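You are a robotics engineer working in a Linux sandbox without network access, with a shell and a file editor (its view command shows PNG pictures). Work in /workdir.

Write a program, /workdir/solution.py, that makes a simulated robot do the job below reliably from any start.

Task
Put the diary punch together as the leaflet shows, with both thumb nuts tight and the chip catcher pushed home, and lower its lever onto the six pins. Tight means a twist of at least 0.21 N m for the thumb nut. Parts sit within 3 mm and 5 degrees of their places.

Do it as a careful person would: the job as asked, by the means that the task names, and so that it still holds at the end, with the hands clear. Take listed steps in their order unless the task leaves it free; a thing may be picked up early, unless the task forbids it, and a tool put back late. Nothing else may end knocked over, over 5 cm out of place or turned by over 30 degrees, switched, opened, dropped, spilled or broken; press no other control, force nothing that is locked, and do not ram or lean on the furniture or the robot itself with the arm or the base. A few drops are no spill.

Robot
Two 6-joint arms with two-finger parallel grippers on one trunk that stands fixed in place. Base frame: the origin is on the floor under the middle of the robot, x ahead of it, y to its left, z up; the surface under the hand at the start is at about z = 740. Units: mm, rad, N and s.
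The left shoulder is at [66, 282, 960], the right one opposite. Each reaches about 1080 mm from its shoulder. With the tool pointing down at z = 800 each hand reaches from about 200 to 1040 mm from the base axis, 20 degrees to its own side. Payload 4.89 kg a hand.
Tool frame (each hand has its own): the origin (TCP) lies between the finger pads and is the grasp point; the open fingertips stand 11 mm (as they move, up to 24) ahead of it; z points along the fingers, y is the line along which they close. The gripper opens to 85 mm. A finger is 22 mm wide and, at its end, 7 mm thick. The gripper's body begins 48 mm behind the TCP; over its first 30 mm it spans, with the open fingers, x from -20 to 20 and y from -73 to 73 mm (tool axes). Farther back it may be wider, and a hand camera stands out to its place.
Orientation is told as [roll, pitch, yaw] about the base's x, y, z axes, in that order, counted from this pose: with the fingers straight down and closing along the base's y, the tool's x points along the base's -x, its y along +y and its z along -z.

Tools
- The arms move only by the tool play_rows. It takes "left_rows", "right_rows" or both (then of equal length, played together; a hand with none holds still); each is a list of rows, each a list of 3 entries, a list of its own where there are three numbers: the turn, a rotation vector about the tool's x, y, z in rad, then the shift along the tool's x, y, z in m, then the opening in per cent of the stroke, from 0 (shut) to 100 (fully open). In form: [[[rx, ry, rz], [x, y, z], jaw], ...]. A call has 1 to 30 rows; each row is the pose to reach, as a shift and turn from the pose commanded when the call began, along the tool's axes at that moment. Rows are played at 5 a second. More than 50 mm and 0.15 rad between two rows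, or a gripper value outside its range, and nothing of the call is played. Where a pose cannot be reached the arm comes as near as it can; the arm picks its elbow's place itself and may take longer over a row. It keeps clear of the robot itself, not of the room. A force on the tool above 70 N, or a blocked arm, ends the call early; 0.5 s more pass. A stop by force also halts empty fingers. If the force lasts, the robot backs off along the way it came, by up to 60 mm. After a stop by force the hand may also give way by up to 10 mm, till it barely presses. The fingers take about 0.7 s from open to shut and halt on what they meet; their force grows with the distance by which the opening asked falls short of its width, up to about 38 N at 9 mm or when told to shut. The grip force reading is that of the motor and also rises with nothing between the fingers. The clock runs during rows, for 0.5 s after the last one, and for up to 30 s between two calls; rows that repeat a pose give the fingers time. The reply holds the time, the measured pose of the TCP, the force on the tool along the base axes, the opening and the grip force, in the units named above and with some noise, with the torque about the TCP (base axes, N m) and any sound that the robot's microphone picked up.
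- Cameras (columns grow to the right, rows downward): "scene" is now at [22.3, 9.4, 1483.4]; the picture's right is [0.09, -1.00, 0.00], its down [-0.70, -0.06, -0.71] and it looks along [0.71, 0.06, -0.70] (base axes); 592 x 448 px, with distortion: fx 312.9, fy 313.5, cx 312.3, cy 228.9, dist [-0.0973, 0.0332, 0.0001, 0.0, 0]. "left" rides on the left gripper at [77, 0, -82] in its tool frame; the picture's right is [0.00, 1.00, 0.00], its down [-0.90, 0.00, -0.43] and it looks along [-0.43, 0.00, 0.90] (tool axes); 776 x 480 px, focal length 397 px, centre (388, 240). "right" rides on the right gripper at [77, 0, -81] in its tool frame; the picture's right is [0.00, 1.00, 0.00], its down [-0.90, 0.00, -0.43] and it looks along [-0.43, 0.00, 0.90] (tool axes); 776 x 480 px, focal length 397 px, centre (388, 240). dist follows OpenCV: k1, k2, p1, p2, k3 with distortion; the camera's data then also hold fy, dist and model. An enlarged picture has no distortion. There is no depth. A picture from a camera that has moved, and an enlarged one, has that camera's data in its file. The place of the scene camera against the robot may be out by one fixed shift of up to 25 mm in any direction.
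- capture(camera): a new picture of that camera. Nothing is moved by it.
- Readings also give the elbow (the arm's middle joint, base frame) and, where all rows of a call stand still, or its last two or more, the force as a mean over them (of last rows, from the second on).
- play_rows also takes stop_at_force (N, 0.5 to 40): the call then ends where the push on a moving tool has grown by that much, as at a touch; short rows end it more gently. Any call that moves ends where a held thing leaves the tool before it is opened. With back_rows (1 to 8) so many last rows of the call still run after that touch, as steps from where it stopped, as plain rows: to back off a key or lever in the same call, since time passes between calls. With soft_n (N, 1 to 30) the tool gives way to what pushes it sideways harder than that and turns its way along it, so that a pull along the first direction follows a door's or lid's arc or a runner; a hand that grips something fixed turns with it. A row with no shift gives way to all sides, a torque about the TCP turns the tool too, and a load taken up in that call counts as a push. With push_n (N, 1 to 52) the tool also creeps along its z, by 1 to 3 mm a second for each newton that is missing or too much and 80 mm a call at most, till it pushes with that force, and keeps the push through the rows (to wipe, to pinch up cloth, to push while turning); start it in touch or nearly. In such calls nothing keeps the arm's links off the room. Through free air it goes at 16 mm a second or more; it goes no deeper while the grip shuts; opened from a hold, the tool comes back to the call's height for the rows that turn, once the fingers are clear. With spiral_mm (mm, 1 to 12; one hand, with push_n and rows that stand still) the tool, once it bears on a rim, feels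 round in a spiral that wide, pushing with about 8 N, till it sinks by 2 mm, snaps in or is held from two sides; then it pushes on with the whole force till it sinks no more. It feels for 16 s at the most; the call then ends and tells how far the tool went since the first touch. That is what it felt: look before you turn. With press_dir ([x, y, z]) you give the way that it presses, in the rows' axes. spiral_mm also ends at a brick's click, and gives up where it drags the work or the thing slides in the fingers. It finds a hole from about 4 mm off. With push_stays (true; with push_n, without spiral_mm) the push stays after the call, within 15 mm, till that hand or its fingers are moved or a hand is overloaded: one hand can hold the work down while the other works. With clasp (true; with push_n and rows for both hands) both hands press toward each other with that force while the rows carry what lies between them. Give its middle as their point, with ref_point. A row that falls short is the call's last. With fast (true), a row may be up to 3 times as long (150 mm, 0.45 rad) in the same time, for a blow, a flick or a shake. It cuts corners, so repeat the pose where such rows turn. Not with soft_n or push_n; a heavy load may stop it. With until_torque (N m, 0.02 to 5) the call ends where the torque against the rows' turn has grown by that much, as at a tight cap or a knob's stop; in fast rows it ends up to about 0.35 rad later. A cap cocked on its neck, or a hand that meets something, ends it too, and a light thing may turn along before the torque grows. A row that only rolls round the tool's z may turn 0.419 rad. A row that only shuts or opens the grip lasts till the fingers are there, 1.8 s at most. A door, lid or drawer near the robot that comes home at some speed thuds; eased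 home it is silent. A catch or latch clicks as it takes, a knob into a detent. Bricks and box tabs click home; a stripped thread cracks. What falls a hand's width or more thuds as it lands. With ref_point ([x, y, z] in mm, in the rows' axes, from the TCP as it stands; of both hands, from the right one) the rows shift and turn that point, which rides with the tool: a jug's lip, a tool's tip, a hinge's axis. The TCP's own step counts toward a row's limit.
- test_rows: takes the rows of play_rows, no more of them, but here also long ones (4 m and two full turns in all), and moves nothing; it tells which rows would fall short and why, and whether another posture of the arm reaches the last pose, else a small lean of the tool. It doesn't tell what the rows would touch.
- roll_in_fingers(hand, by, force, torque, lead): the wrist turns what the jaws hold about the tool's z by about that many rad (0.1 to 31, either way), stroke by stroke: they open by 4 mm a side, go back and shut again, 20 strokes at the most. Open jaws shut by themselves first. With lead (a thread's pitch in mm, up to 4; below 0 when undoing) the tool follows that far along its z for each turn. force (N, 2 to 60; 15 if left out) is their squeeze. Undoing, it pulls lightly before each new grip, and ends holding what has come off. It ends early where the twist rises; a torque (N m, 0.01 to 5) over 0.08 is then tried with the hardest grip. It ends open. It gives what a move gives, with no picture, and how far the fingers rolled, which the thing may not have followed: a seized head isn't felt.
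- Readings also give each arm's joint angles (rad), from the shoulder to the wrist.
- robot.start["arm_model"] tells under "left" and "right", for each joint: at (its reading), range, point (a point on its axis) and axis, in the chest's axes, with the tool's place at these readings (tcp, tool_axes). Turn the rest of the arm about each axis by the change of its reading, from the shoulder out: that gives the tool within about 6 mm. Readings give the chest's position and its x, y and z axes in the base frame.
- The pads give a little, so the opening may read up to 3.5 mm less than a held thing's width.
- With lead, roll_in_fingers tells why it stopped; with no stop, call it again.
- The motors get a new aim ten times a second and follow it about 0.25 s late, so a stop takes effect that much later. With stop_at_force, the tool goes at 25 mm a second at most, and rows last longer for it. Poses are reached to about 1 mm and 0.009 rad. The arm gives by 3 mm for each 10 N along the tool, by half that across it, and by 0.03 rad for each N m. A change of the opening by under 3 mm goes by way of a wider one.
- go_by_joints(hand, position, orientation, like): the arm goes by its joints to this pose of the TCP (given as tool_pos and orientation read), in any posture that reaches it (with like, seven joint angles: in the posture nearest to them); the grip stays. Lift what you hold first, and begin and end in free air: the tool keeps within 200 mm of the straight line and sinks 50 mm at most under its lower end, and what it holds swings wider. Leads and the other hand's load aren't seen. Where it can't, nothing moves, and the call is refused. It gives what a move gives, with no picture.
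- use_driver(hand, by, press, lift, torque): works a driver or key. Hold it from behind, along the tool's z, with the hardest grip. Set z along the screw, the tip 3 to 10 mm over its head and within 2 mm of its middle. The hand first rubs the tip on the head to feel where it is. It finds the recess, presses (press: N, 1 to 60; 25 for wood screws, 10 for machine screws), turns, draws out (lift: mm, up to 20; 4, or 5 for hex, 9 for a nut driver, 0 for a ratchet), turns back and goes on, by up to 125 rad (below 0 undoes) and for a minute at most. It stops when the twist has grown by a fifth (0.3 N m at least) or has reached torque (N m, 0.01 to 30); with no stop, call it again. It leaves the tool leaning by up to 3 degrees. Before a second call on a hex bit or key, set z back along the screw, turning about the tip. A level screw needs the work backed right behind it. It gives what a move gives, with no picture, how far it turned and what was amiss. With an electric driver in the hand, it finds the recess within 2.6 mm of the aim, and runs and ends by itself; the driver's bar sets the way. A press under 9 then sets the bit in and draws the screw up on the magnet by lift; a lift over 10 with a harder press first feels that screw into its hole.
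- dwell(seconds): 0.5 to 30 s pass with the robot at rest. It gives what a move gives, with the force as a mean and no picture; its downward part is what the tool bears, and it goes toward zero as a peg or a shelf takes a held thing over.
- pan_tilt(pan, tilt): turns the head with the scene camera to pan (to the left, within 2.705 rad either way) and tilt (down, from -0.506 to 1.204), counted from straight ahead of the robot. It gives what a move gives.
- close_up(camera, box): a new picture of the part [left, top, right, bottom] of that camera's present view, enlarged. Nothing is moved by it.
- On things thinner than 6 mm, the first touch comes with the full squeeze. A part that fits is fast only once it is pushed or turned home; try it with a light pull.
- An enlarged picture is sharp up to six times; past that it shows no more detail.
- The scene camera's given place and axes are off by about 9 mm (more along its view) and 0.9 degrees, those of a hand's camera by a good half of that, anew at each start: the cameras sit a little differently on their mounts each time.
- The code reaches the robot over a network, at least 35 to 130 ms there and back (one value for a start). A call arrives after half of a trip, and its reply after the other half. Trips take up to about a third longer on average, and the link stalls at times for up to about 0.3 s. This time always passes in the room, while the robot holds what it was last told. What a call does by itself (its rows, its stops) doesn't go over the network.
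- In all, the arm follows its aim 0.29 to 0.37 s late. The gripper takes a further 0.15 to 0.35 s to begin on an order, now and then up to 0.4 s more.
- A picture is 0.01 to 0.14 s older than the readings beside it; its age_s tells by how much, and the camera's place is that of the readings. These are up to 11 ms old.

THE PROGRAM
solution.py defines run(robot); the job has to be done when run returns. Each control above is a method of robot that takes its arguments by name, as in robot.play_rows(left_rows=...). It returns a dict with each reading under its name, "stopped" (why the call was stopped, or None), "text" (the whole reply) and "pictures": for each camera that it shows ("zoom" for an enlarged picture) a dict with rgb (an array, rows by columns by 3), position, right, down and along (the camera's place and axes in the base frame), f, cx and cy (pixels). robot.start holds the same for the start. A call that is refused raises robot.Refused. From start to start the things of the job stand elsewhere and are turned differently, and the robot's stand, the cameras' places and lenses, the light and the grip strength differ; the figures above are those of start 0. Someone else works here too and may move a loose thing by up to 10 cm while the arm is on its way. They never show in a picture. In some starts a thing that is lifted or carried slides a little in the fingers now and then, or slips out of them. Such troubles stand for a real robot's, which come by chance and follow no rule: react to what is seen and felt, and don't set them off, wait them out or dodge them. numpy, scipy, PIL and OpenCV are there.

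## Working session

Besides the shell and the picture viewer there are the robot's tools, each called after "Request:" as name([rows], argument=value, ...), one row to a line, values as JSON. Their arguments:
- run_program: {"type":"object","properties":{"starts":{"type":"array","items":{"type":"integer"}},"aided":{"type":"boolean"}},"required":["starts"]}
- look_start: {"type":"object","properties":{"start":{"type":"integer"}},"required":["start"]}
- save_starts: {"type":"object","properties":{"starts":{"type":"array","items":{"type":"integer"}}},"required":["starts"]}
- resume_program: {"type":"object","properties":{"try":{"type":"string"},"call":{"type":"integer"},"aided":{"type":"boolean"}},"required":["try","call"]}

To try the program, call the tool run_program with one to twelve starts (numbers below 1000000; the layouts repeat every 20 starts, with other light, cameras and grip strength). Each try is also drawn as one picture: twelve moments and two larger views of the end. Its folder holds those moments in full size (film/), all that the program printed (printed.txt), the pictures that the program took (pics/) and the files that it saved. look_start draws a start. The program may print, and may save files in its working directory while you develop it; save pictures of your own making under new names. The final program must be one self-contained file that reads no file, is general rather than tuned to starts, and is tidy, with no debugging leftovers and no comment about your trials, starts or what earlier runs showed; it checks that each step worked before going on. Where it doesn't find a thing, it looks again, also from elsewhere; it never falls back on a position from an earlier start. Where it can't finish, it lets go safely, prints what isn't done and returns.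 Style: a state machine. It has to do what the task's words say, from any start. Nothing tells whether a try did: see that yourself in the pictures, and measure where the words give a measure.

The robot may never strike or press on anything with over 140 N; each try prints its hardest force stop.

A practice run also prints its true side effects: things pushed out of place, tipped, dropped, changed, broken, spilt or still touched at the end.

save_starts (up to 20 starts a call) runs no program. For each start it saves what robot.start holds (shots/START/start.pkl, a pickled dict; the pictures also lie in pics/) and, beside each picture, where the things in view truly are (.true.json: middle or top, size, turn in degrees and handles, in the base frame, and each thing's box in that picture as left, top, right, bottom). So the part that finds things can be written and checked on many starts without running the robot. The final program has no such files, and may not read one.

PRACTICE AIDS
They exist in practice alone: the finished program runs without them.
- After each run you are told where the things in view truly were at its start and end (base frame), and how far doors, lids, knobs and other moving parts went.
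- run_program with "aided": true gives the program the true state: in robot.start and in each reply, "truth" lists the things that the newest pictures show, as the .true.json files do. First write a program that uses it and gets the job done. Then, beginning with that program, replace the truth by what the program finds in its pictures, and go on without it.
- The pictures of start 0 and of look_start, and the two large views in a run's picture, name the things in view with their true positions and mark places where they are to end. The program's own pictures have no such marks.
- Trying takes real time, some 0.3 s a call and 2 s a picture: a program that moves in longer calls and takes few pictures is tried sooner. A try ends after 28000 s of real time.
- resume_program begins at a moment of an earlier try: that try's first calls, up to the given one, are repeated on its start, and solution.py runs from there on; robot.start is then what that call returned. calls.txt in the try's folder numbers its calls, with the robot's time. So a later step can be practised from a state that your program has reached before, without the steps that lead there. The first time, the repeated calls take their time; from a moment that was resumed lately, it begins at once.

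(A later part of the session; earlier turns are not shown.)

```bash
cd /workdir && cat src/e_parts.py src/g_job.py
```

```text
# --------------------------------------------------------------------------
# The parts and their seats
# --------------------------------------------------------------------------

@dataclass
class Grasp:
    """A way for the right hand to hold a part."""
    tool: np.ndarray            # in the part's frame
    width: float
    opening: float
    cost: float = 0.0


@dataclass(eq=False)
class Part:
    """A kind of loose part, and how it is handled."""
    thing: Thing
    bulk: np.ndarray
    grasps: list
    touch: float                # the force at which it counts as having met something
    count: int = 1
    floors: tuple = (0.0,)      # heights over the table at which it may stand
    turns: tuple = (0.0,)       # about its z, that leave it the same
    mirrored: bool = True       # whether the left hand's grasps mirror the right one's
    watched: bool = True        # whether the hand's camera can see it on the way down
    when_held: Thing = None

    def grasps_for(self, arm):
        if arm.side < 0 or not self.mirrored:
            return self.grasps
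        return [replace(grasp, tool=MIRROR @ grasp.tool @ MIRROR) for grasp in self.grasps]

    def surroundings(self, frame):
        """Corners of a box round the part, to enlarge a picture to."""
        low, high = self.bulk.min(0) - 12, self.bulk.max(0) + 12
        return place(frame, box_corners(*zip(low, high)))


def pinching(point, lean=0.0, yaw=0.0):
    axes = tool_axes(-lean, yaw)
    return pose(point - PINCH * axes[:, 2], axes)


CATCHER_PART = Part(CATCHER, box_corners((-55, 33), (-60, 60), (0, 21)),
                    [Grasp(pinching((-48.5, 0, 11), lean=0.3), 18, 36)], touch=15, floors=(0.0, PLATE_TOP))
DIE_PART = Part(DIE, box_corners((-15, 15), (-92, 92), (0, DIE_THICK)),
                [Grasp(pinching((0, y, 6), yaw=np.pi / 2), 30, 40, abs(y)) for y in (0, -16, 16)],
                touch=6, floors=(DIE_REST, 0.0), turns=(0, np.pi))
GUIDE_PART = Part(GUIDE, box_corners((-15, 15), (-92, 92), (0, GUIDE_THICK)),
                  [Grasp(pinching((0, y, z), yaw=np.pi / 2), 30, 40, abs(y) + z)
                   for y in (0, -16, 16) for z in (10, 18.5)],
                  touch=6, floors=(0.0, DIE_REST), turns=(0, np.pi))
NUT_PART = Part(NUT, cylinder(14, (0, NUT_HEIGHT)), [Grasp(pinching((0, 0, 12), 0.3, 0.5), NUT_WIDTH, NUT_OPENING)],
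                touch=4, count=2, floors=(0.0, PLATE_TOP, RACK_TOP), turns=np.arange(-1.5, 1.6, 0.25))
PIN_PART = Part(PIN, cylinder(6.5, (0, PIN_LENGTH)), [Grasp(pinching((0, 0, 39), 0.35, np.pi / 2), 12, 28)],
                touch=3, count=6, floors=(PIN_IN_RACK,), when_held=HELD_PIN)
PARTS = (CATCHER_PART, DIE_PART, GUIDE_PART, NUT_PART, PIN_PART)


@dataclass(eq=False)
class Stray:
    """How a round part that has fallen over is stood up again.

    It is taken as it lies and laid on the free table. From there a hand that leans
    far over takes it anew, in a way that lets it be put in upright.
    """
    standing: Part
    fallen: Part
    laid: Part
    laid_at: np.ndarray         # in the punch's frame


def across(downhill, along, lean, spin=0.0):
    """A grasp across a tilted round part. At a lean of 90 degrees it stands square to its axis."""
    return pinching((0, downhill, along), lean, np.pi / 2) @ upright((0, 0, 0), spin)


def endwise_grasps(length, downhill):
    """Grasps by the two ends, for a part that lies along a wall."""
    return [Grasp(across(downhill, length / 2, np.pi / 2, spin + skew) @ pose(X * aside),
                  length, length + 11, 14 + 10 * abs(skew) + abs(aside))
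            for spin, skew, aside in product((-np.pi / 2, np.pi / 2), np.arange(-3, 4) / 10, np.arange(-3, 4) * 2.5)
            if abs(aside) + abs(skew) * length / 2 < 11.5]


def stray(part, lying, grasps, leaning_grasp, axis_height, rise):
    laid = replace(part, thing=lying, grasps=[leaning_grasp], turns=(0.0,), mirrored=False,
                   when_held=part.when_held or part.thing)
    fallen = replace(laid, grasps=grasps, turns=np.arange(8) * np.pi / 4, watched=False)
    return Stray(part, fallen, laid, tilted(lying, np.array([-120, -240, axis_height]), unit((-0.63, 0.78, rise))))


def stray_pin():
    leaning = Grasp(across(-6.9, 38.8, 0.61), 12, 26)
    grasps = [Grasp(across(-0.8, along, np.pi / 2, spin + skew) @ pose(Y * aside), 11 if along > 40 else 9, 24,
                    abs(along - 41) / 8 + 15 * abs(skew) + abs(aside))
              for spin, along, skew, aside in product((0, np.pi), (41, 46, 31, 22, 13), (0, -0.3, 0.3), (0, -4, 4))]
    grasps += [Grasp(across(-4.8, along + 4.2 * way, np.pi / 2 + 0.47 * way, spin), 9, 24, abs(along - 41) / 8)
               for spin, along, way in product((0, np.pi), (41, 24), (-1, 1))]
    grasps += endwise_grasps(PIN_LENGTH, 1.9) + [leaning]
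    return stray(PIN_PART, LYING_PIN, grasps, leaning, 6.0, 0.04)


def stray_nut():
    leaning = Grasp(across(-1.2, 12, 0.61), NUT_WIDTH, NUT_OPENING)
    grasps = [Grasp(across(0, along, lean, spin), NUT_WIDTH, NUT_OPENING, abs(along - 11.5))
              for spin, along, lean in product((0, np.pi), (11.5, 5, 18), (1.18, np.pi / 2))]
    upside_down = Grasp(across(1, 4.6, 2.18), NUT_WIDTH, NUT_OPENING)
    grasps += endwise_grasps(NUT_HEIGHT, 1.0) + [upside_down]
    return stray(NUT_PART, LYING_NUT, grasps, leaning, 13.3, 0.0)


STRAY_PIN, STRAY_NUT = stray_pin(), stray_nut()


@dataclass(eq=False)
class Seat:
    """Where a part is to end, after a last straight run along `way`."""
    part: Part
    frame: np.ndarray
    way: np.ndarray
    run: float
    slack: float = 3.0          # how far short of the end it may stay
    walls: tuple = ()           # solids that hide some of it there
    tried: bool = False         # whether a part has been brought to it yet

    def before(self, distance):
        return shifted(self.frame, -distance * self.way)

    def short_by(self, frame):
        return (self.frame[:3, 3] - frame[:3, 3]) @ self.way

    def holds(self, frame):
        if frame is None:
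            return False
        short = self.short_by(frame)
        aside, askew = gap(self.before(short), frame)
        return -3 < short < self.slack and aside < 3 and askew < np.radians(5)

    def find(self, view):
        """The part's pose, if the picture shows it in this seat or on its last run."""
        views, thing = [view.without(self.walls)], self.part.thing
        spread = (*(1 + 3 * np.abs(self.frame[:3, :3].T @ self.way)), 0, 0, 0.01)
        frame = best_sighting(views, thing, [self.frame], spread, 4)
        if not self.holds(frame):
            guesses = [self.before(distance) for distance in np.arange(0, self.run + 4, 4)]
            frame = best_sighting(views, thing, guesses, spread, 4)
        on_its_run = replace(self, slack=self.run + 4).holds(frame)
        return frame if on_its_run else None


@dataclass(eq=False)
class Hold:
    """A part in a hand."""
    part: Part
    arm: Arm
    grasp: Grasp
    offset: np.ndarray          # its pose in the tool's frame
    origin: np.ndarray          # where it was taken from

    @property
    def frame(self):
        return self.arm.tool @ self.offset

    def tool_for(self, frame):
        return frame @ inverse(self.offset)

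    def is_gripped(self):
        return abs(self.arm.width - self.grasp.width) < 5.5

    def check(self):
        if not self.is_gripped():
            raise Setback('the %s is not between the fingers' % self.part.thing.name)

    def follow_slide(self):
        """Looks whether the part has slid or tilted between the pads, and allows for it."""
        self.check()
        views = [self.arm.look(self.part.surroundings(self.frame))]
        thing, pads = self.part.when_held or self.part.thing, self.arm.tool @ pose(Z * PINCH)
        spread = (3, 0.3, 3, 0.005, 0.1, 0.005)
        seen = best_sighting(views, thing, [self.frame], spread, 6, pads)
        if seen is None:
            slides = [nudge((x, 0, z, 0, tilt, 0)) for x, z, tilt in product((-6, 0, 6), (0, 6), (-0.2, 0, 0.2))]
            guesses = [pads @ slide @ inverse(pads) @ self.frame for slide in slides]
            seen = best_sighting(views, thing, guesses, spread, 4, pads)
        if seen is not None:
            distance, angle = gap(seen, self.frame)
            if distance > 1.5 or angle > np.radians(3):
                self.offset = inverse(self.arm.tool) @ seen


# --------------------------------------------------------------------------
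# The job
# --------------------------------------------------------------------------

class State(Enum):
    FIND_PUNCH = 'find the punch'
    CATCHER = 'push the chip catcher home'
    DIE = 'lay the die plate on'
    GUIDE = 'lay the pin guide on'
    STRAY_NUT = 'pick up a stray thumb nut'
    SET_NUT = 'set the thumb nuts on the studs'
    TIGHTEN_NUT = 'tighten the thumb nuts'
    STRAY_PIN = 'pick up a stray pin'
    PINS = 'put the pins in'
    INSPECT = 'look the punch over'
    LEVER = 'lower the lever'
    DONE = 'done'


class Job:
    """The state machine. A state's method does one step, checks it and names the next state."""

    def __init__(self, robot):
        self.robot = robot
        self.bench = Bench(robot)
        self.state = State.FIND_PUNCH
        self.steps = {
            State.FIND_PUNCH: self.find_punch,
            State.CATCHER: lambda: self.fit(self.catcher, State.DIE),
            State.DIE: lambda: self.fit(self.die, State.GUIDE),
            State.GUIDE: lambda: self.fit(self.guide, State.SET_NUT),
            State.STRAY_NUT: lambda: self.pick_up_stray(STRAY_NUT, State.SET_NUT),
            State.SET_NUT: self.set_nut_on,
            State.TIGHTEN_NUT: self.tighten_nut,
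            State.STRAY_PIN: lambda: self.pick_up_stray(STRAY_PIN, State.PINS),
            State.PINS: self.put_pin_in,
            State.INSPECT: self.inspect,
            State.LEVER: self.lower_lever,
        }
        self.setbacks_in_a_row = 0
        self.built = False

    def run(self):
        setbacks = 0
        while (self.state is not State.DONE and self.setbacks_in_a_row < SETBACKS_A_STEP
               and setbacks < SETBACKS_IN_ALL):
            try:
                self.state = self.steps[self.state]()
                self.setbacks_in_a_row = 0
            except (Setback, self.robot.Refused) as setback:
                print('Setback in "%s": %s.' % (self.state.value, setback))
                self.setbacks_in_a_row += 1
                setbacks += 1
                self.bench.free_the_hand()
                if self.state is State.TIGHTEN_NUT:
                    self.state = State.SET_NUT
        self.leave()

    def leave(self):
        if self.bench.working:
            with suppress(Setback, self.robot.Refused):
                self.bench.park(self.bench.working)
        states = list(State)
        left = [state.value for state in states[states.index(self.state):-1]
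                if state not in (State.STRAY_NUT, State.STRAY_PIN)]
        print('Not done: %s.' % '; '.join(left) if left else 'The punch is together and its lever is down.')

    def find_punch(self):
        bench = self.bench
        for arm in bench.arms:
            bench.park(arm)
        if self.setbacks_in_a_row:
            self.robot.pan_tilt(pan=(0.0, 0.4, -0.4)[self.setbacks_in_a_row % 3], tilt=0.75)
        view = View(self.robot.capture(camera='scene')['pictures']['scene'])
        guesses = spot(view, PUNCH, np.array([750, 0, TABLE_Z]), 480, 1)
        if not guesses:
            raise Setback('the head does not see the punch')
        bench.punch = guesses[0]
        for arm in bench.arms:
            bench.calibrate(arm)
            view, middle = bench.overview(place(bench.punch, (-35, arm.side * 230, 0)), 0)
            for part in PARTS:
                bench.note_loose(part, view, middle)
        bench.note_rack()
        self.lay_out_seats(bench.punch)
        return State.CATCHER

    def lay_out_seats(self, punch):
        def from_above(part, y, z, rim):
            return Seat(part, punch @ pose((0, y, z)), -Z, run=rim - z)

        self.catcher = Seat(CATCHER_PART, punch @ pose((CATCHER_HOME, 0, PLATE_TOP)), punch[:3, 0], run=80,
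                            slack=2, walls=[place(punch, wall) for wall in TUNNEL_WALLS])
        self.die = from_above(DIE_PART, 0, BLOCK_TOP, STUD_TOP)
        self.guide = from_above(GUIDE_PART, 0, BLOCK_TOP + DIE_THICK, STUD_TOP)
        self.nuts = [from_above(NUT_PART, y, GUIDE_TOP, STUD_TOP) for y in (-STUD_Y, STUD_Y)]
        self.pins = [from_above(PIN_PART, y, PIN_SEAT, GUIDE_TOP) for y in PIN_HOLES_Y[::-1]]
        self.nuts_to_do = [replace(seat, slack=seat.run + 3) for seat in self.nuts]
        self.pins_to_do = list(self.pins)

    def fit(self, seat, then):
        self.bench.fit(seat, seat.part)
        return State.INSPECT if self.built and then is State.DIE else then

    def fit_round(self, seat, stray):
        """Fits a round part. Tells whether one was known to be at hand."""
        bench = self.bench
        part = stray.laid if bench.loose[stray.laid] else stray.standing
        if not bench.loose[part] and bench.seen_at(seat) is None:
            return False
        bench.fit(seat, part)
        return True

    def pick_up_stray(self, stray, then):
        """Finds a round part that is not where it was, and makes it ready to be taken."""
        bench, thing = self.bench, stray.fallen.thing
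        laid = bench.punch @ stray.laid_at

        def lies_ready(frame):
            return frame is not None and np.all(np.less(gap(frame, laid), (45, 0.45)))

        frame = bench.search_stray(stray)
        if frame[2, 2] > UPRIGHT:
            bench.loose[stray.standing].append(frame)
            return then
        if not lies_ready(frame):
            bench.take(stray.fallen, frame, Seat(stray.fallen, laid, -Z, run=0))
            bench.set_down(laid)
            bench.last_seen[stray.standing] = laid
            frame = bench.measure_round(thing, place(laid, Z * thing.level))
            if not lies_ready(frame):
                raise Setback('the %s has not stayed where it was laid' % thing.name)
        bench.loose[stray.laid].append(frame)
        return then

    def set_nut_on(self):
        return State.TIGHTEN_NUT if self.fit_round(self.nuts_to_do[0], STRAY_NUT) else State.STRAY_NUT

    def tighten_nut(self):
        bench, seat = self.bench, replace(self.nuts_to_do[0], slack=3)
        arm = bench.nearer_arm(seat.frame[:3, 3])

        def over_nut(yaw, height=30.5):
            return pose(place(seat.frame, Z * height), tool_axes(0, yaw - 0.4 * arm.side))

        arm.opening = NUT_OPENING
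        bench.travel(arm, over_nut(1.5, 60))
        if arm.feel(-29.5 * Z, 4):
            raise Setback('the fingers met something on the way to the stud')
        self.run_nut_down(arm, over_nut)
        twist = self.twist_nut(arm, over_nut)
        arm.grip(NUT_OPENING)
        arm.move(over_nut(0), swing=0.4)
        bench.let_go(NUT_OPENING)
        if twist < TIGHT_ENOUGH:
            raise Setback('the thumb nut took only %.2f N m' % twist)
        if not seat.holds(bench.examine([seat], from_here=True)[seat]):
            raise Setback('the thumb nut is not down on the pin guide')
        self.nuts_to_do.pop(0)
        return State.SET_NUT if self.nuts_to_do else State.PINS

    @staticmethod
    def run_nut_down(arm, over_nut):
        """Turns the nut with a light grip, half a turn a stroke, till it is snug."""
        end = over_nut(-1.5, 29.6)
        for _ in range(20):
            arm.move(over_nut(1.5), swing=0.4, rest=3)
            arm.grip(NUT_WIDTH - 2.5)
            snug = arm.play(arm.rows_to([end], 10, 0.4) + [end], until_torque=SNUG)
            arm.grip(NUT_OPENING)
            if snug:
                return
        raise Setback('the thumb nut does not come down')

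    @staticmethod
    def twist_nut(arm, over_nut):
        """Turns on in small steps with the hardest grip. Gives the highest twist that was felt."""
        arm.move(over_nut(0.8), swing=0.4, rest=3)
        arm.grip(0)
        twist = 0.0
        for yaw in np.arange(0.7, -1.5, -0.1):
            arm.move(over_nut(yaw), swing=0.04, rest=0)
            twist = max(twist, arm.moment[2])
            if twist >= (TIGHTEN_TO if yaw > -0.75 else TIGHT_ENOUGH):
                break
        return twist

    def put_pin_in(self):
        if not self.pins_to_do:
            return State.INSPECT
        if not self.fit_round(self.pins_to_do[0], STRAY_PIN):
            return State.STRAY_PIN
        self.pins_to_do.pop(0)
        return State.PINS

    def inspect(self):
        """Before the lever comes down: is all still in its place?"""
        self.built = True
        frames = self.bench.examine([self.catcher] + self.nuts + self.pins)
        amiss = [seat for seat, frame in frames.items() if not seat.holds(frame)]
        if not amiss:
            return State.LEVER
        self.nuts_to_do = [replace(seat, slack=seat.run + 3, tried=True) for seat in self.nuts if seat in amiss]
        self.pins_to_do = [seat for seat in self.pins if seat in amiss]
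        self.state = (State.CATCHER if self.catcher in amiss else
                      State.SET_NUT if self.nuts_to_do else State.PINS)
        raise Setback('the %s is no longer seen in its place' % amiss[0].part.thing.name)

    def lever_angle(self, arm, expected):
        """The lever's angle, if its handle is seen near the expected one, or None."""
        hinge = self.bench.punch @ pose(HINGE)
        guess = hinge @ pose(axes=turn(Y * expected))
        handle = place(guess, -X * 0.7 * HANDLE_RADIUS)
        for pitch, yaw in ((-0.8, 0), (-0.8, -0.4)) if expected else ((-0.2, 0), (-0.4, -0.8)):
            view = self.bench.look_at(arm, handle, 330, pitch, yaw)
            seen = best_sighting([view], LEVER, [guess], (0.5, 0.5, 0.5, 0, 0.05, 0), 8)
            if seen is not None:
                return change_of(inverse(hinge) @ seen)[4]
        return None

    def lower_lever(self):
        bench = self.bench
        arm = bench.nearer_arm(bench.punch[:3, 3])
        angle = self.lever_angle(arm, LEVER_OPEN)
        if angle is not None:
            self.swing_lever(arm, angle)
        angle = self.lever_angle(arm, 0.0)
        if angle is None or abs(angle) > np.radians(3):
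            raise Setback('the lever is not seen resting on the pins')
        return State.DONE

    def swing_lever(self, arm, angle):
        """Leads the handle down between loosely closed fingers, till the pins bear it."""
        bench = self.bench
        along = unit((0.45, -0.75 * arm.side, -0.48))

        def at_handle(angle):
            outward = turn(Y * angle) @ -X
            across = unit(along * (outward @ along) - outward)
            axes = np.array([across, np.cross(along, across), along]).T
            return bench.punch @ pose(HINGE + HANDLE_RADIUS * outward - 2 * along, axes)

        def lead(start, end, force):
            return arm.play([at_handle(angle) for angle in np.linspace(start, end, 25)[1:]], stop_at_force=force)

        beside = at_handle(angle) @ pose(-70 * Z)
        arm.opening = 60
        arm.move(pose(place(bench.punch, (-15, 120 * arm.side, 310)), beside[:3, :3]), beside)
        if arm.feel(70 * beside[:3, 2], 5):
            raise Setback('the fingers met something on the way to the handle')
        arm.grip(26)
        nearly_down = np.radians(5)
        halfway = (angle + nearly_down) / 2
        if lead(angle, halfway, 15) or lead(halfway, nearly_down, 15):
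            raise Setback('the lever meets something on its way down')
        lead(nearly_down, np.radians(-4), 3)
        bench.let_go(50)


def run(robot):
    Job(robot).run()
```

```bash
cd /workdir && cat src/f_bench.py; cp -r runs/026_start* data/; ls data/026_start0 data/026_start0/film; cat dev/sum.sh; cat dev/x_inject.py
```

```text
# --------------------------------------------------------------------------
# Getting about, looking and handling
# --------------------------------------------------------------------------

# Distance, pitch and the left hand's yaw of the views that things are looked at in.
CALIBRATION_VIEWS = ((320, 0.1, 0), (270, 0.15, -1.5), (270, -0.65, -0.2), (280, -0.1, 0.7))
SEAT_VIEWS = ((230, -0.4, 0), (220, 0.1, 0), (220, -0.2, -1.2))
STRAY_VIEWS = ((230, 0, 1.3), (230, 0, 0), (230, -0.1, -1.4))
# Places round the punch to look over, with the left hand's yaw.
SEARCH_PLACES = ((-35, 230, 0), (-35, -230, 0), (-170, 0, 0), (0, 260, -1.0), (0, -260, -1.0),
                 (0, -40, -1.3), (-140, 380, 0), (-140, -380, 0))
TABLE_SPAN = (-260, 150)        # ahead of the punch's middle, as far as a hand has room


def room_between(points, solid):
    """How far, seen from above, those points stay out of a solid that are lower than its top."""
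    low = points[points[:, 2] < solid[:, 2].max() - 1.5, :2]
    corners = cv2.convexHull(solid[:, :2].astype(np.float32))[:, 0]
    outward = unit((np.roll(corners, -1, 0) - corners)[:, ::-1] * (1, -1))
    return (low @ outward.T - (outward * corners).sum(1)).max(1).min(initial=np.inf)


def hand_points(opening):
    """Points on the fingers, the gripper's body and its camera, in the tool's frame."""
    half, tip = opening / 2, fingertip(opening)
    fingers = [box_corners((-11, 0, 11), (-half - thick, -half, half, half + thick), [tip - back])
               for back, thick in ((0, 8), (16, 11), (38, 32))]
    return np.vstack(fingers + [box_corners((-20, 20), np.linspace(-73, 73, 7), [-48]),
                                CAMERA_AT + box_corners((-15, 15), (-25, 0, 25), [0])])


class Bench:
    """The two hands at the table, and what they know of it."""

    def __init__(self, robot):
        self.robot = robot
        self.arms = [Arm(robot, 'right'), Arm(robot, 'left')]
        self.working = None
        self.hold = None
        self.punch = None
        self.rack = []
        self.loose = defaultdict(list)
        self.last_seen = {}
        self.seated = []
        self.bumps = []

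    # Getting about

    def raised(self, tool):
        table = TABLE_Z if self.punch is None else self.punch[2, 3]
        return shifted(tool, Z * max(0, table + CARRY_HEIGHT - tool[2, 3]))

    def drawn_back(self, tool):
        """This pose, or the nearest one on the robot's side of the lever and the leaflet."""
        return tool if self.punch is None else shifted(tool, X * min(0, self.punch[0, 3] - tool[0, 3]))

    def way_to(self, arm, target):
        start, end = (arm.within_reach(self.raised(tool)) for tool in (arm.aim, target))
        way = [start, self.drawn_back(start), self.drawn_back(end), end, target]
        if abs(tool_yaw(start) - tool_yaw(end)) > 2.4:
            way.insert(2, pose(blend(way[1], way[2], 0.5)[:3, 3] - 60 * X, tool_axes()))
        elif gap(start, end)[0] < 90:
            del way[1:3]
        return way

    def travel(self, arm, target, step=35.0):
        """Takes a hand to a pose over the top of all that stands on the table."""
        if self.working not in (arm, None):
            self.park(self.working)
        self.working = arm
        arm.move(*self.way_to(arm, target), step=step)

    def park(self, arm):
        arm.opening = STROKE
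        arm.move(*self.way_to(arm, pose((540, arm.side * 430, 1000), tool_axes())))
        self.working = None

    def nearer_arm(self, point):
        return max(self.arms, key=lambda arm: arm.spare_reach(pose(point, tool_axes())))

    # Looking

    def look_at(self, arm, point, distance, pitch, yaw, around=None):
        for lean in np.arange(0, 0.8, 0.04):
            axes = turn(-Y * lean) @ tool_axes(pitch, yaw * arm.side)
            tool = pose(point - axes @ (CAMERA_AT + distance * CLEAR_SIGHT), axes)
            if min(arm.spare_reach(tool), arm.spare_reach(self.raised(tool))) > 20:
                arm.opening = STROKE
                self.travel(arm, tool)
                return arm.look(around)
        raise Setback('the %s hand cannot reach a place to look from' % arm.name)

    def calibrate(self, arm):
        """Measures the punch, and with it how this hand's camera sits on its mount."""
        views = []
        for viewpoint in CALIBRATION_VIEWS:
            views.append(self.look_at(arm, place(self.punch, (-15, 0, 20)), *viewpoint))
            if len(views) == 1:
                guesses = spot(views[0], PUNCH, self.punch[:3, 3], 300, 1)
                if not guesses:
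                    raise Setback('the punch is not where the head saw it')
                self.punch = guesses[0]
        sighting = measure(views, PUNCH, self.punch, (10, 10, 5, 0, 0, 0.05), 14, calibrate=True)
        if not sighting:
            raise Setback('the %s hand does not make out the punch' % arm.name)
        arm.mount = arm.mount @ sighting.mount_error
        self.punch = sighting.frame

    def on_table(self, point):
        return np.array([point[0], point[1], self.punch[2, 3]])

    def seated_solids(self):
        return [place(seat.frame, seat.part.bulk) for seat in self.seated if seat.part is not CATCHER_PART]

    def overview(self, point, yaw):
        """A picture of the table round a point, less the parts that are in place, and its middle."""
        point = self.drawn_back(pose(self.on_table(point)))[:3, 3]
        view = self.look_at(self.nearer_arm(point), point, 380, 0.2, yaw)
        return view.without(self.seated_solids()), point

    def overviews(self, part):
        """Overviews of more and more of the table, from where such a part was last seen."""
        last = self.last_seen.get(part, self.punch)[:3, 3]
        places = [(place(self.punch, (x, y, 0)), yaw) for x, y, yaw in SEARCH_PLACES]
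        places.sort(key=lambda entry: np.linalg.norm(entry[0] - last))
        return (self.overview(point, yaw) for point, yaw in [(last, 0)] + places)

    def note_loose(self, part, view, middle):
        for floor in part.floors:
            found = all_standing(view, part.thing, middle + Z * floor, part.count + 3)
            if found:
                known = [old for old in self.loose[part] if all(gap(old, new)[0] > 15 for new in found)]
                self.loose[part] = found + known
                return

    def note_rack(self):
        """The rack is known from the pins that stand in it."""
        if self.loose[PIN_PART]:
            pins = np.array([frame[:2, 3] for frame in self.loose[PIN_PART]], np.float32)
            middle, size, angle = cv2.minAreaRect(pins)
            corners = cv2.boxPoints((middle, tuple(side + 2 * RACK_MARGIN for side in size), angle))
            self.rack = [np.array([self.on_table(corner) + Z * RACK_TOP for corner in corners])]

    def search(self, part):
        """Where such a part was last seen; if nowhere, the table is looked over for it."""
        if not self.loose[part]:
            for view, middle in self.overviews(part):
                self.note_loose(part, view, middle)
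                if self.loose[part]:
                    break
            else:
                raise Setback('no loose %s is to be seen' % part.thing.name)
        self.loose[part].sort(key=lambda frame: gap(frame, self.punch)[0])
        self.last_seen[part] = self.loose[part].pop(0)
        return self.last_seen[part]

    def measure_round(self, thing, point):
        """The pose of a round thing about here, seen from three sides, or None."""
        point = self.on_table(point)
        around = point + box_corners((-55, 55), (-55, 55), (0, 40))
        arm = self.nearer_arm(point)
        views = [self.look_at(arm, point + 20 * Z, *viewpoint, around) for viewpoint in STRAY_VIEWS]
        return round_pose([view.without(self.seated_solids()) for view in views], thing, point)

    def search_stray(self, stray):
        """Looks the table over for a round part, however it lies."""
        thing, ruled_out = stray.fallen.thing, []
        for view, middle in self.overviews(stray.standing):
            points = round_things(view, thing, middle + Z * RACK_TOP)
            for point in sorted(points, key=lambda point: np.linalg.norm(point - middle)):
                is_new = all(np.linalg.norm(point - other) > 25 for other in ruled_out)
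                if is_new and TABLE_SPAN[0] < point[0] - self.punch[0, 3] < TABLE_SPAN[1]:
                    frame = self.measure_round(thing, point)
                    if frame is not None:
                        self.last_seen[stray.standing] = frame
                        return frame
                    ruled_out.append(point)
        raise Setback('no loose %s is to be seen' % thing.name)

    def examine(self, seats, from_here=False):
        """Where each seat's part is seen to be. Looks from elsewhere too while one is amiss."""
        around = np.vstack([seat.part.surroundings(seat.frame) for seat in seats])
        middle = around.mean(0) + 20 * Z
        arm = self.working if from_here else self.nearer_arm(middle)
        frames = dict.fromkeys(seats)
        for viewpoint in [None] * from_here + list(SEAT_VIEWS):
            view = self.look_at(arm, middle, *viewpoint, around) if viewpoint else arm.look(around)
            for seat in seats:
                frame = None if seat.holds(frames[seat]) else seat.find(view)
                frames[seat] = frames[seat] if frame is None else frame
            if all(seat.holds(frames[seat]) for seat in seats):
                break
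        return frames

    # Handling

    def choose_grasp(self, part, found, goal):
        """The hand, the part's turn and the grasp that leave the most reach and room."""
        obstacles = [place(self.punch, solid) for solid in PUNCH_SOLIDS] + self.rack + self.seated_solids()
        obstacles += [place(frame, other.bulk) for other in PARTS for frame in self.loose[other]]
        obstacles.append(place(self.punch, box_corners((-900, 900), (-900, 900), [0])))

        def merit(arm, frame, grasp):
            pick, put = frame @ grasp.tool, goal @ grasp.tool
            reach = min(arm.spare_reach(self.raised(tool)) for tool in (pick, put))
            wrung = max(abs(tool_yaw(tool)) for tool in (pick, put))
            lean = max(np.arccos(np.clip(-tool[2, 2], -1, 1)) for tool in (pick, put))
            hand = place(pick, hand_points(grasp.opening))
            room = min(room_between(hand, solid) for solid in obstacles)
            bumps = sum(np.dot(gap(pick, bump), (0.15, 2)) < 1 for bump in self.bumps)
            own_side = arm.side * (found[1, 3] - self.punch[1, 3]) > 0
            return (3 * min(reach, 20) - 100 * max(wrung - 2.5, 0) + 30 * own_side - 4 * gap(pick, put)[1]
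                    + 10 * np.clip(room - 1.5, -8, 0) + np.clip(room, 0, 10) - 40 * bumps
                    - 30 * lean - 300 * max(lean - 1.1, 0) - grasp.cost)

        return max(((arm, found @ upright((0, 0, 0), yaw), grasp) for arm in self.arms
                    for yaw in part.turns for grasp in part.grasps_for(arm)), key=lambda option: merit(*option))

    def sight_again(self, part, frame, walls):
        if not part.watched:
            return frame
        view = self.working.look(part.surroundings(frame)).without(walls)
        frame = resting_near(view, part.thing, frame)
        if frame is None:
            raise Setback('the %s is no longer where it was seen' % part.thing.name)
        return frame

    def take(self, part, found, seat):
        """Closes a hand on a part, in a way that suits this seat."""
        arm, frame, grasp = self.choose_grasp(part, found, seat.frame)
        arm.opening = grasp.opening
        self.travel(arm, shifted(frame @ grasp.tool, 60 * Z))
        frame = self.sight_again(part, frame, seat.walls)
        tool = frame @ grasp.tool
        arm.move(shifted(tool, 45 * Z))
        if arm.feel(-45 * Z, 6) and arm.tool[2, 3] > tool[2, 3] + 2:
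            self.bumps.append(tool)
            raise Setback('the fingers met something on the way to the %s' % part.thing.name)
        if gap(self.sight_again(part, frame, seat.walls), frame)[0] > 3:
            raise Setback('the %s has been moved' % part.thing.name)
        arm.grip(0)
        left_free = change_of(inverse(arm.tool) @ tool) * (1, 0, 1, 0, 1, 0)
        self.hold = Hold(part, arm, grasp, nudge(left_free) @ inverse(grasp.tool), frame)
        self.hold.check()

    def carry(self, frame):
        hold = self.hold
        hold.arm.move(shifted(hold.arm.aim, 40 * Z), step=15)
        hold.check()
        self.travel(hold.arm, hold.tool_for(frame), step=25)

    def line_up(self, seat):
        """Holds the part just before the start of its last run."""
        hold = self.hold
        start = hold.tool_for(seat.before(seat.run + 4))
        hold.arm.move(shifted(start, Z * (hold.arm.aim[2, 3] - start[2, 3])), shifted(start, 6 * Z), step=10)
        if seat.way @ Z:
            hold.arm.move(start, step=10)
            hold.arm.settle(start, hold.offset[:3, 3])
        else:
            hold.arm.settle(shifted(start, 6 * Z), hold.offset[:3, 3])
            hold.arm.feel(-10 * Z, 3, step=3)
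            hold.arm.move(shifted(hold.arm.aim, 1.5 * Z))
        hold.check()

    def push_home(self, seat):
        """Runs the part in by feel, round in a spiral if it catches on a rim. Backs off if it stays out."""
        hold, start = self.hold, self.hold.arm.aim
        hold.arm.feel(seat.way * (seat.short_by(hold.frame) + 6), hold.part.touch, step=3)
        if seat.short_by(hold.frame) > seat.slack and seat.way @ Z:
            hold.arm.search_hole(1.7 * hold.part.touch, 4)
        hold.check()
        is_home = seat.short_by(hold.frame) <= seat.slack
        if not is_home:
            hold.arm.move(start, step=5, free=False)
        return is_home

    def put_in(self, seat):
        """Brings what is held before its seat, looks how it is held, and runs it in. Tries twice."""
        for _ in range(2):
            self.carry(shifted(seat.before(seat.run), 25 * Z - 32 * self.punch[:3, 0]))
            self.hold.follow_slide()
            seat.tried = True
            self.line_up(seat)
            if self.push_home(seat):
                return
        raise Setback('the %s does not go in' % seat.part.thing.name)

    def let_go(self, opening=None):
        """Opens the working hand and draws it back along its fingers."""
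        arm, hold, self.hold = self.working, self.hold, None
        arm.grip(opening or hold.grasp.opening)
        arm.move(shifted(arm.aim, -55 * arm.aim[:3, 2]), step=20)

    def seen_at(self, seat):
        """The pose of a part that has been left in this seat or short of it, or None."""
        return self.examine([seat])[seat] if seat.tried else None

    def fit(self, seat, part):
        """Brings a part into its seat and sees that it is there."""
        there = self.seen_at(seat)
        if not seat.holds(there):
            if there is None:
                self.take(part, self.search(part), seat)
                self.put_in(seat)
            else:
                self.take(seat.part, there, seat)
                self.push_home(seat)
            self.let_go()
            if not seat.holds(self.examine([seat], from_here=True)[seat]):
                raise Setback('the %s is not seen in its place' % seat.part.thing.name)
        self.seated.append(seat)

    def lower(self, most):
        """Lowers what is held till it rests on something."""
        self.hold.arm.feel(-most * Z, self.hold.part.touch, step=3)

    def set_down(self, frame):
        """Puts what is held down at this pose, by feel, and lets go."""
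        seat = Seat(self.hold.part, frame, -Z, run=RACK_TOP - PIN_IN_RACK)
        self.carry(seat.before(40))
        self.line_up(seat)
        self.lower(seat.run + 10)
        self.let_go()

    def free_the_hand(self):
        """After a setback: puts back what is held, or else down where it is, and lets go."""
        arm = self.working
        if self.hold and self.hold.is_gripped():
            with suppress(Setback, self.robot.Refused):
                self.set_down(self.hold.origin)
                return
        if self.hold and self.hold.is_gripped():
            with suppress(Setback, self.robot.Refused):
                self.lower(arm.tool[2, 3] - self.punch[2, 3])
        if arm:
            with suppress(Setback, self.robot.Refused):
                self.let_go(float(np.clip(arm.width + 12, arm.opening, STROKE)))


data/026_start0:
calls.txt
film
film.png
log.txt
meta.pkl
pics
printed.txt
solution.py

data/026_start0/film:
00_0s.png
01_20s.png
02_55s.png
03_85s.png
04_120s.png
05_153s.png
06_190s.png
07_237s.png
08_296s.png
09_380s.png
10_483s.png
11_636s.png
for d in "$@"; do echo "== $d"; grep -E -A1 "measure_round \[" $d/log.txt | grep choose > /tmp/_g; grep -E "PRINT|CRASH|Error|SLIP|stop:|measure_round \[|^calls" $d/log.txt | cat - /tmp/_g | sed -E 's/^ *(PRINT|stop:) ([0-9.]+)/\2 \1/; s/^ +//; s/.*SLIP.*-> ([0-9.]+) (.*)/\1 SLIP \2/' | sort -n | grep -v "left the tool" | sed -E 's/\[\(\[.*//; s/Setback in "[^"]*": //; s/measure_round \[[^]]*\]/meas/; s/array//; s/ +/ /g; s/choose_grasp/grasp/; s/stopped in row//; s/; the commanded.*//' | cut -c1-110; done

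_carry=Bench.carry
DROPS={'pin':[0,1,0,1,0,0],'thumb nut':[1,0]}
def carry(b,frame):
    h=b.hold; todo=DROPS.get(h.part.thing.name)
    if todo and h.part in PARTS and todo.pop(0):
        a=h.arm; rng=np.random.default_rng(int(abs(a.mount[0,3])*1000)+SPY.n)
        a.move(shifted(a.aim,40*Z),step=15)
        if h.part is NUT_PART: b.travel(a,pose((rng.uniform(690,760),rng.uniform(-260,-100),rng.uniform(830,860)),tool_axes(-rng.uniform(0.7,1.2),0.5)))
        else: a.move(shifted(a.aim,np.array([rng.uniform(-10,0),rng.uniform(0,20),rng.uniform(0,70)]))@nudge([0,0,0,*rng.normal(0,0.15,2),0]))
        b.hold=None; a.grip(45); a.opening=0; a.grip(0); log('   DROPPED')
        raise Setback('dropped on purpose')
    _carry(b,frame)
Bench.carry=carry
SETBACKS_IN_ALL=12
```

View /workdir/data/026_start0/film.png

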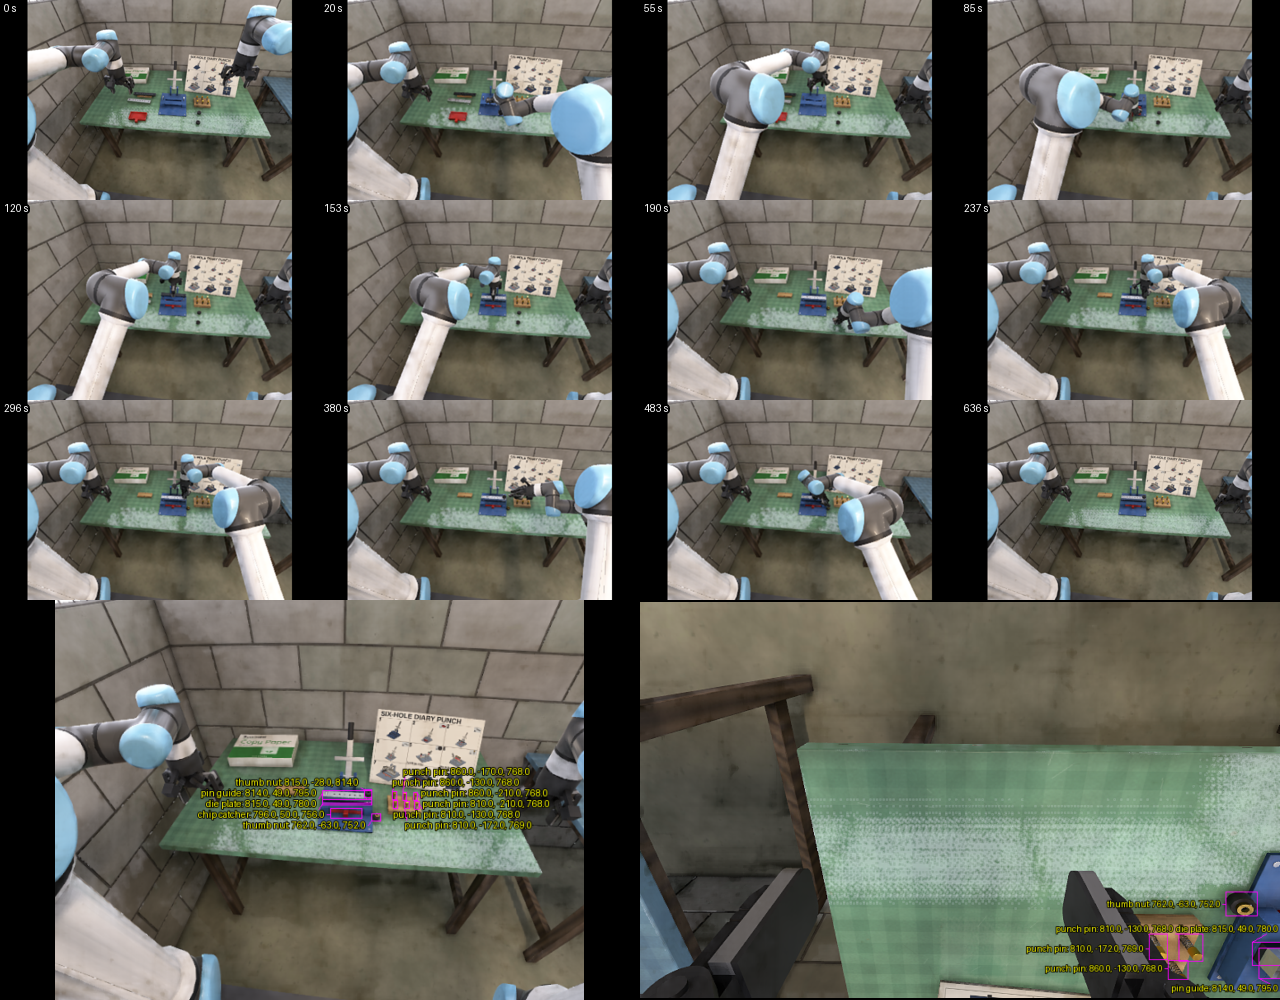

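```bash
cd /workdir && ls data/026_start0/pics | head -100 | tr '\n' ' '; echo; grep -n "" data/026_start0/log.txt | sed -n '/353.4/,+30p' | cut -c1-220 | head -60
```

```text
000_left.json 000_left.png 000_right.json 000_right.png 000_scene.json 000_scene.png 004_scene.json 004_scene.png 007_right.json 007_right.png 009_right.json 009_right.png 012_right.json 012_right.png 014_right.json 014_right.png 017_right.json 017_right.png 021_left.json 021_left.png 024_left.json 024_left.png 026_left.json 026_left.png 029_left.json 029_left.png 031_left.json 031_left.png 034_zoom.json 034_zoom.png 037_zoom.json 037_zoom.png 043_zoom.json 043_zoom.png 056_zoom.json 056_zoom.png 059_zoom.json 059_zoom.png 062_zoom.json 062_zoom.png 067_zoom.json 067_zoom.png 075_zoom.json 075_zoom.png 077_zoom.json 077_zoom.png 081_zoom.json 081_zoom.png 086_zoom.json 086_zoom.png 094_zoom.json 094_zoom.png 098_zoom.json 098_zoom.png 102_zoom.json 102_zoom.png 112_zoom.json 112_zoom.png 116_zoom.json 116_zoom.png 120_zoom.json 120_zoom.png 129_zoom.json 129_zoom.png 204_zoom.json 204_zoom.png 206_right.json 206_right.png 208_zoom.json 208_zoom.png 211_zoom.json 211_zoom.png 213_zoom.json 213_zoom.png 223_right.json 223_right.png 226_zoom.json 226_zoom.png 228_zoom.json 228_zoom.png 230_zoom.json 230_zoom.png 238_right.json 238_right.png 240_zoom.json 240_zoom.png 242_zoom.json 242_zoom.png 245_zoom.json 245_zoom.png 253_right.json 253_right.png 255_zoom.json 255_zoom.png 257_zoom.json 257_zoom.png 259_zoom.json 259_zoom.png 268_right.json 268_right.png 
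99: pic 33 call 179 t 353.4 STRAY_NUT measure_round right
100:    see thumb nut 145 [762.6 -65.9 760.7] d [-0.5 -3.1 31.8] 171.2 sup [0.77, 0.3, 0.68] err [ 0.6 -2.9 21.7] tilt 166
101:   353.4 measure_round [758.2 -63.3 758.9] (array([762.3, -63.1, 752.2]), [-0.03, 0.31, -0.95]) [([762.0, -63.0, 752.0], 166)]
102:   353.4 choose_grasp right yaw -2.73 2.25 w 27.0 cost 0.0 reach 295 153
103:   stop: 386.3 stopped in row 5 (right hand): the arm was blocked (forearm on something outside); the commanded pose is now t
104:PRINT 386.3 Setback in "pick up a stray thumb nut": the fingers met something on the way to the thumb nut.
105: pic 34 call 188 t 397.1 STRAY_NUT overview right
106: pic 35 call 190 t 401.4 STRAY_NUT measure_round right
107: pic 36 call 192 t 405.0 STRAY_NUT measure_round right
108: pic 37 call 194 t 408.8 STRAY_NUT measure_round right
109:    see thumb nut 145 [763.  -65.9 760.3] d [-0.4 -2.9 31.3] 165.9 sup [0.79, 0.33, 0.67] err [ 1.  -2.9 21.3] tilt 166
110:   408.8 measure_round [761.6 -62.  758.9] (array([762.4, -63.2, 751.7]), [-0.07, 0.3, -0.95]) [([762.0, -63.0, 752.0], 166)]
111:   408.8 choose_grasp right yaw 2.37 2.25 w 27.0 cost 0.0 reach 233 153
112:PRINT 436.4 Setback in "pick up a stray thumb nut": the fingers met something on the way to the thumb nut.
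113: pic 38 call 201 t 446.0 STRAY_NUT overview right
114: pic 39 call 203 t 450.3 STRAY_NUT measure_round right
115: pic 40 call 205 t 454.1 STRAY_NUT measure_round right
116: pic 41 call 207 t 457.9 STRAY_NUT measure_round right
117:    see thumb nut 145 [762.7 -66.  760.6] d [ 0.6 -4.3 31.7] 167.4 sup [0.79, 0.29, 0.75] err [ 0.7 -3.  21.6] tilt 166
118:   457.9 measure_round [761.8 -62.2 758.9] (array([762.2, -63.1, 752.1]), [-0.05, 0.32, -0.95]) [([762.0, -63.0, 752.0], 166)]
119:   457.9 choose_grasp right yaw 1.73 2.25 w 27.0 cost 0.0 reach 59 153
120:PRINT 481.0 Setback in "pick up a stray thumb nut": the fingers met something on the way to the thumb nut.
121: pic 42 call 214 t 489.1 STRAY_NUT overview right
122: pic 43 call 216 t 493.4 STRAY_NUT measure_round right
123: pic 44 call 218 t 496.9 STRAY_NUT measure_round right
124: pic 45 call 220 t 500.8 STRAY_NUT measure_round right
125:    see thumb nut 145 [763.3 -65.6 760.1] d [ 0.9 -2.5 31.1] 166.3 sup [0.87, 0.28, 0.68] err [ 1.3 -2.6 21.1] tilt 166
126:   500.8 measure_round [762.  -62.1 758.9] (array([762.5, -63.3, 751.4]), [-0.08, 0.25, -0.96]) [([762.0, -63.0, 752.0], 166)]
127:   500.8 choose_grasp right yaw -1.25 2.25 w 27.0 cost 0.0 reach 106 153
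128:PRINT 530.7 Setback in "pick up a stray thumb nut": the fingers met something on the way to the thumb nut.
129: pic 46 call 228 t 538.8 STRAY_NUT overview right
```

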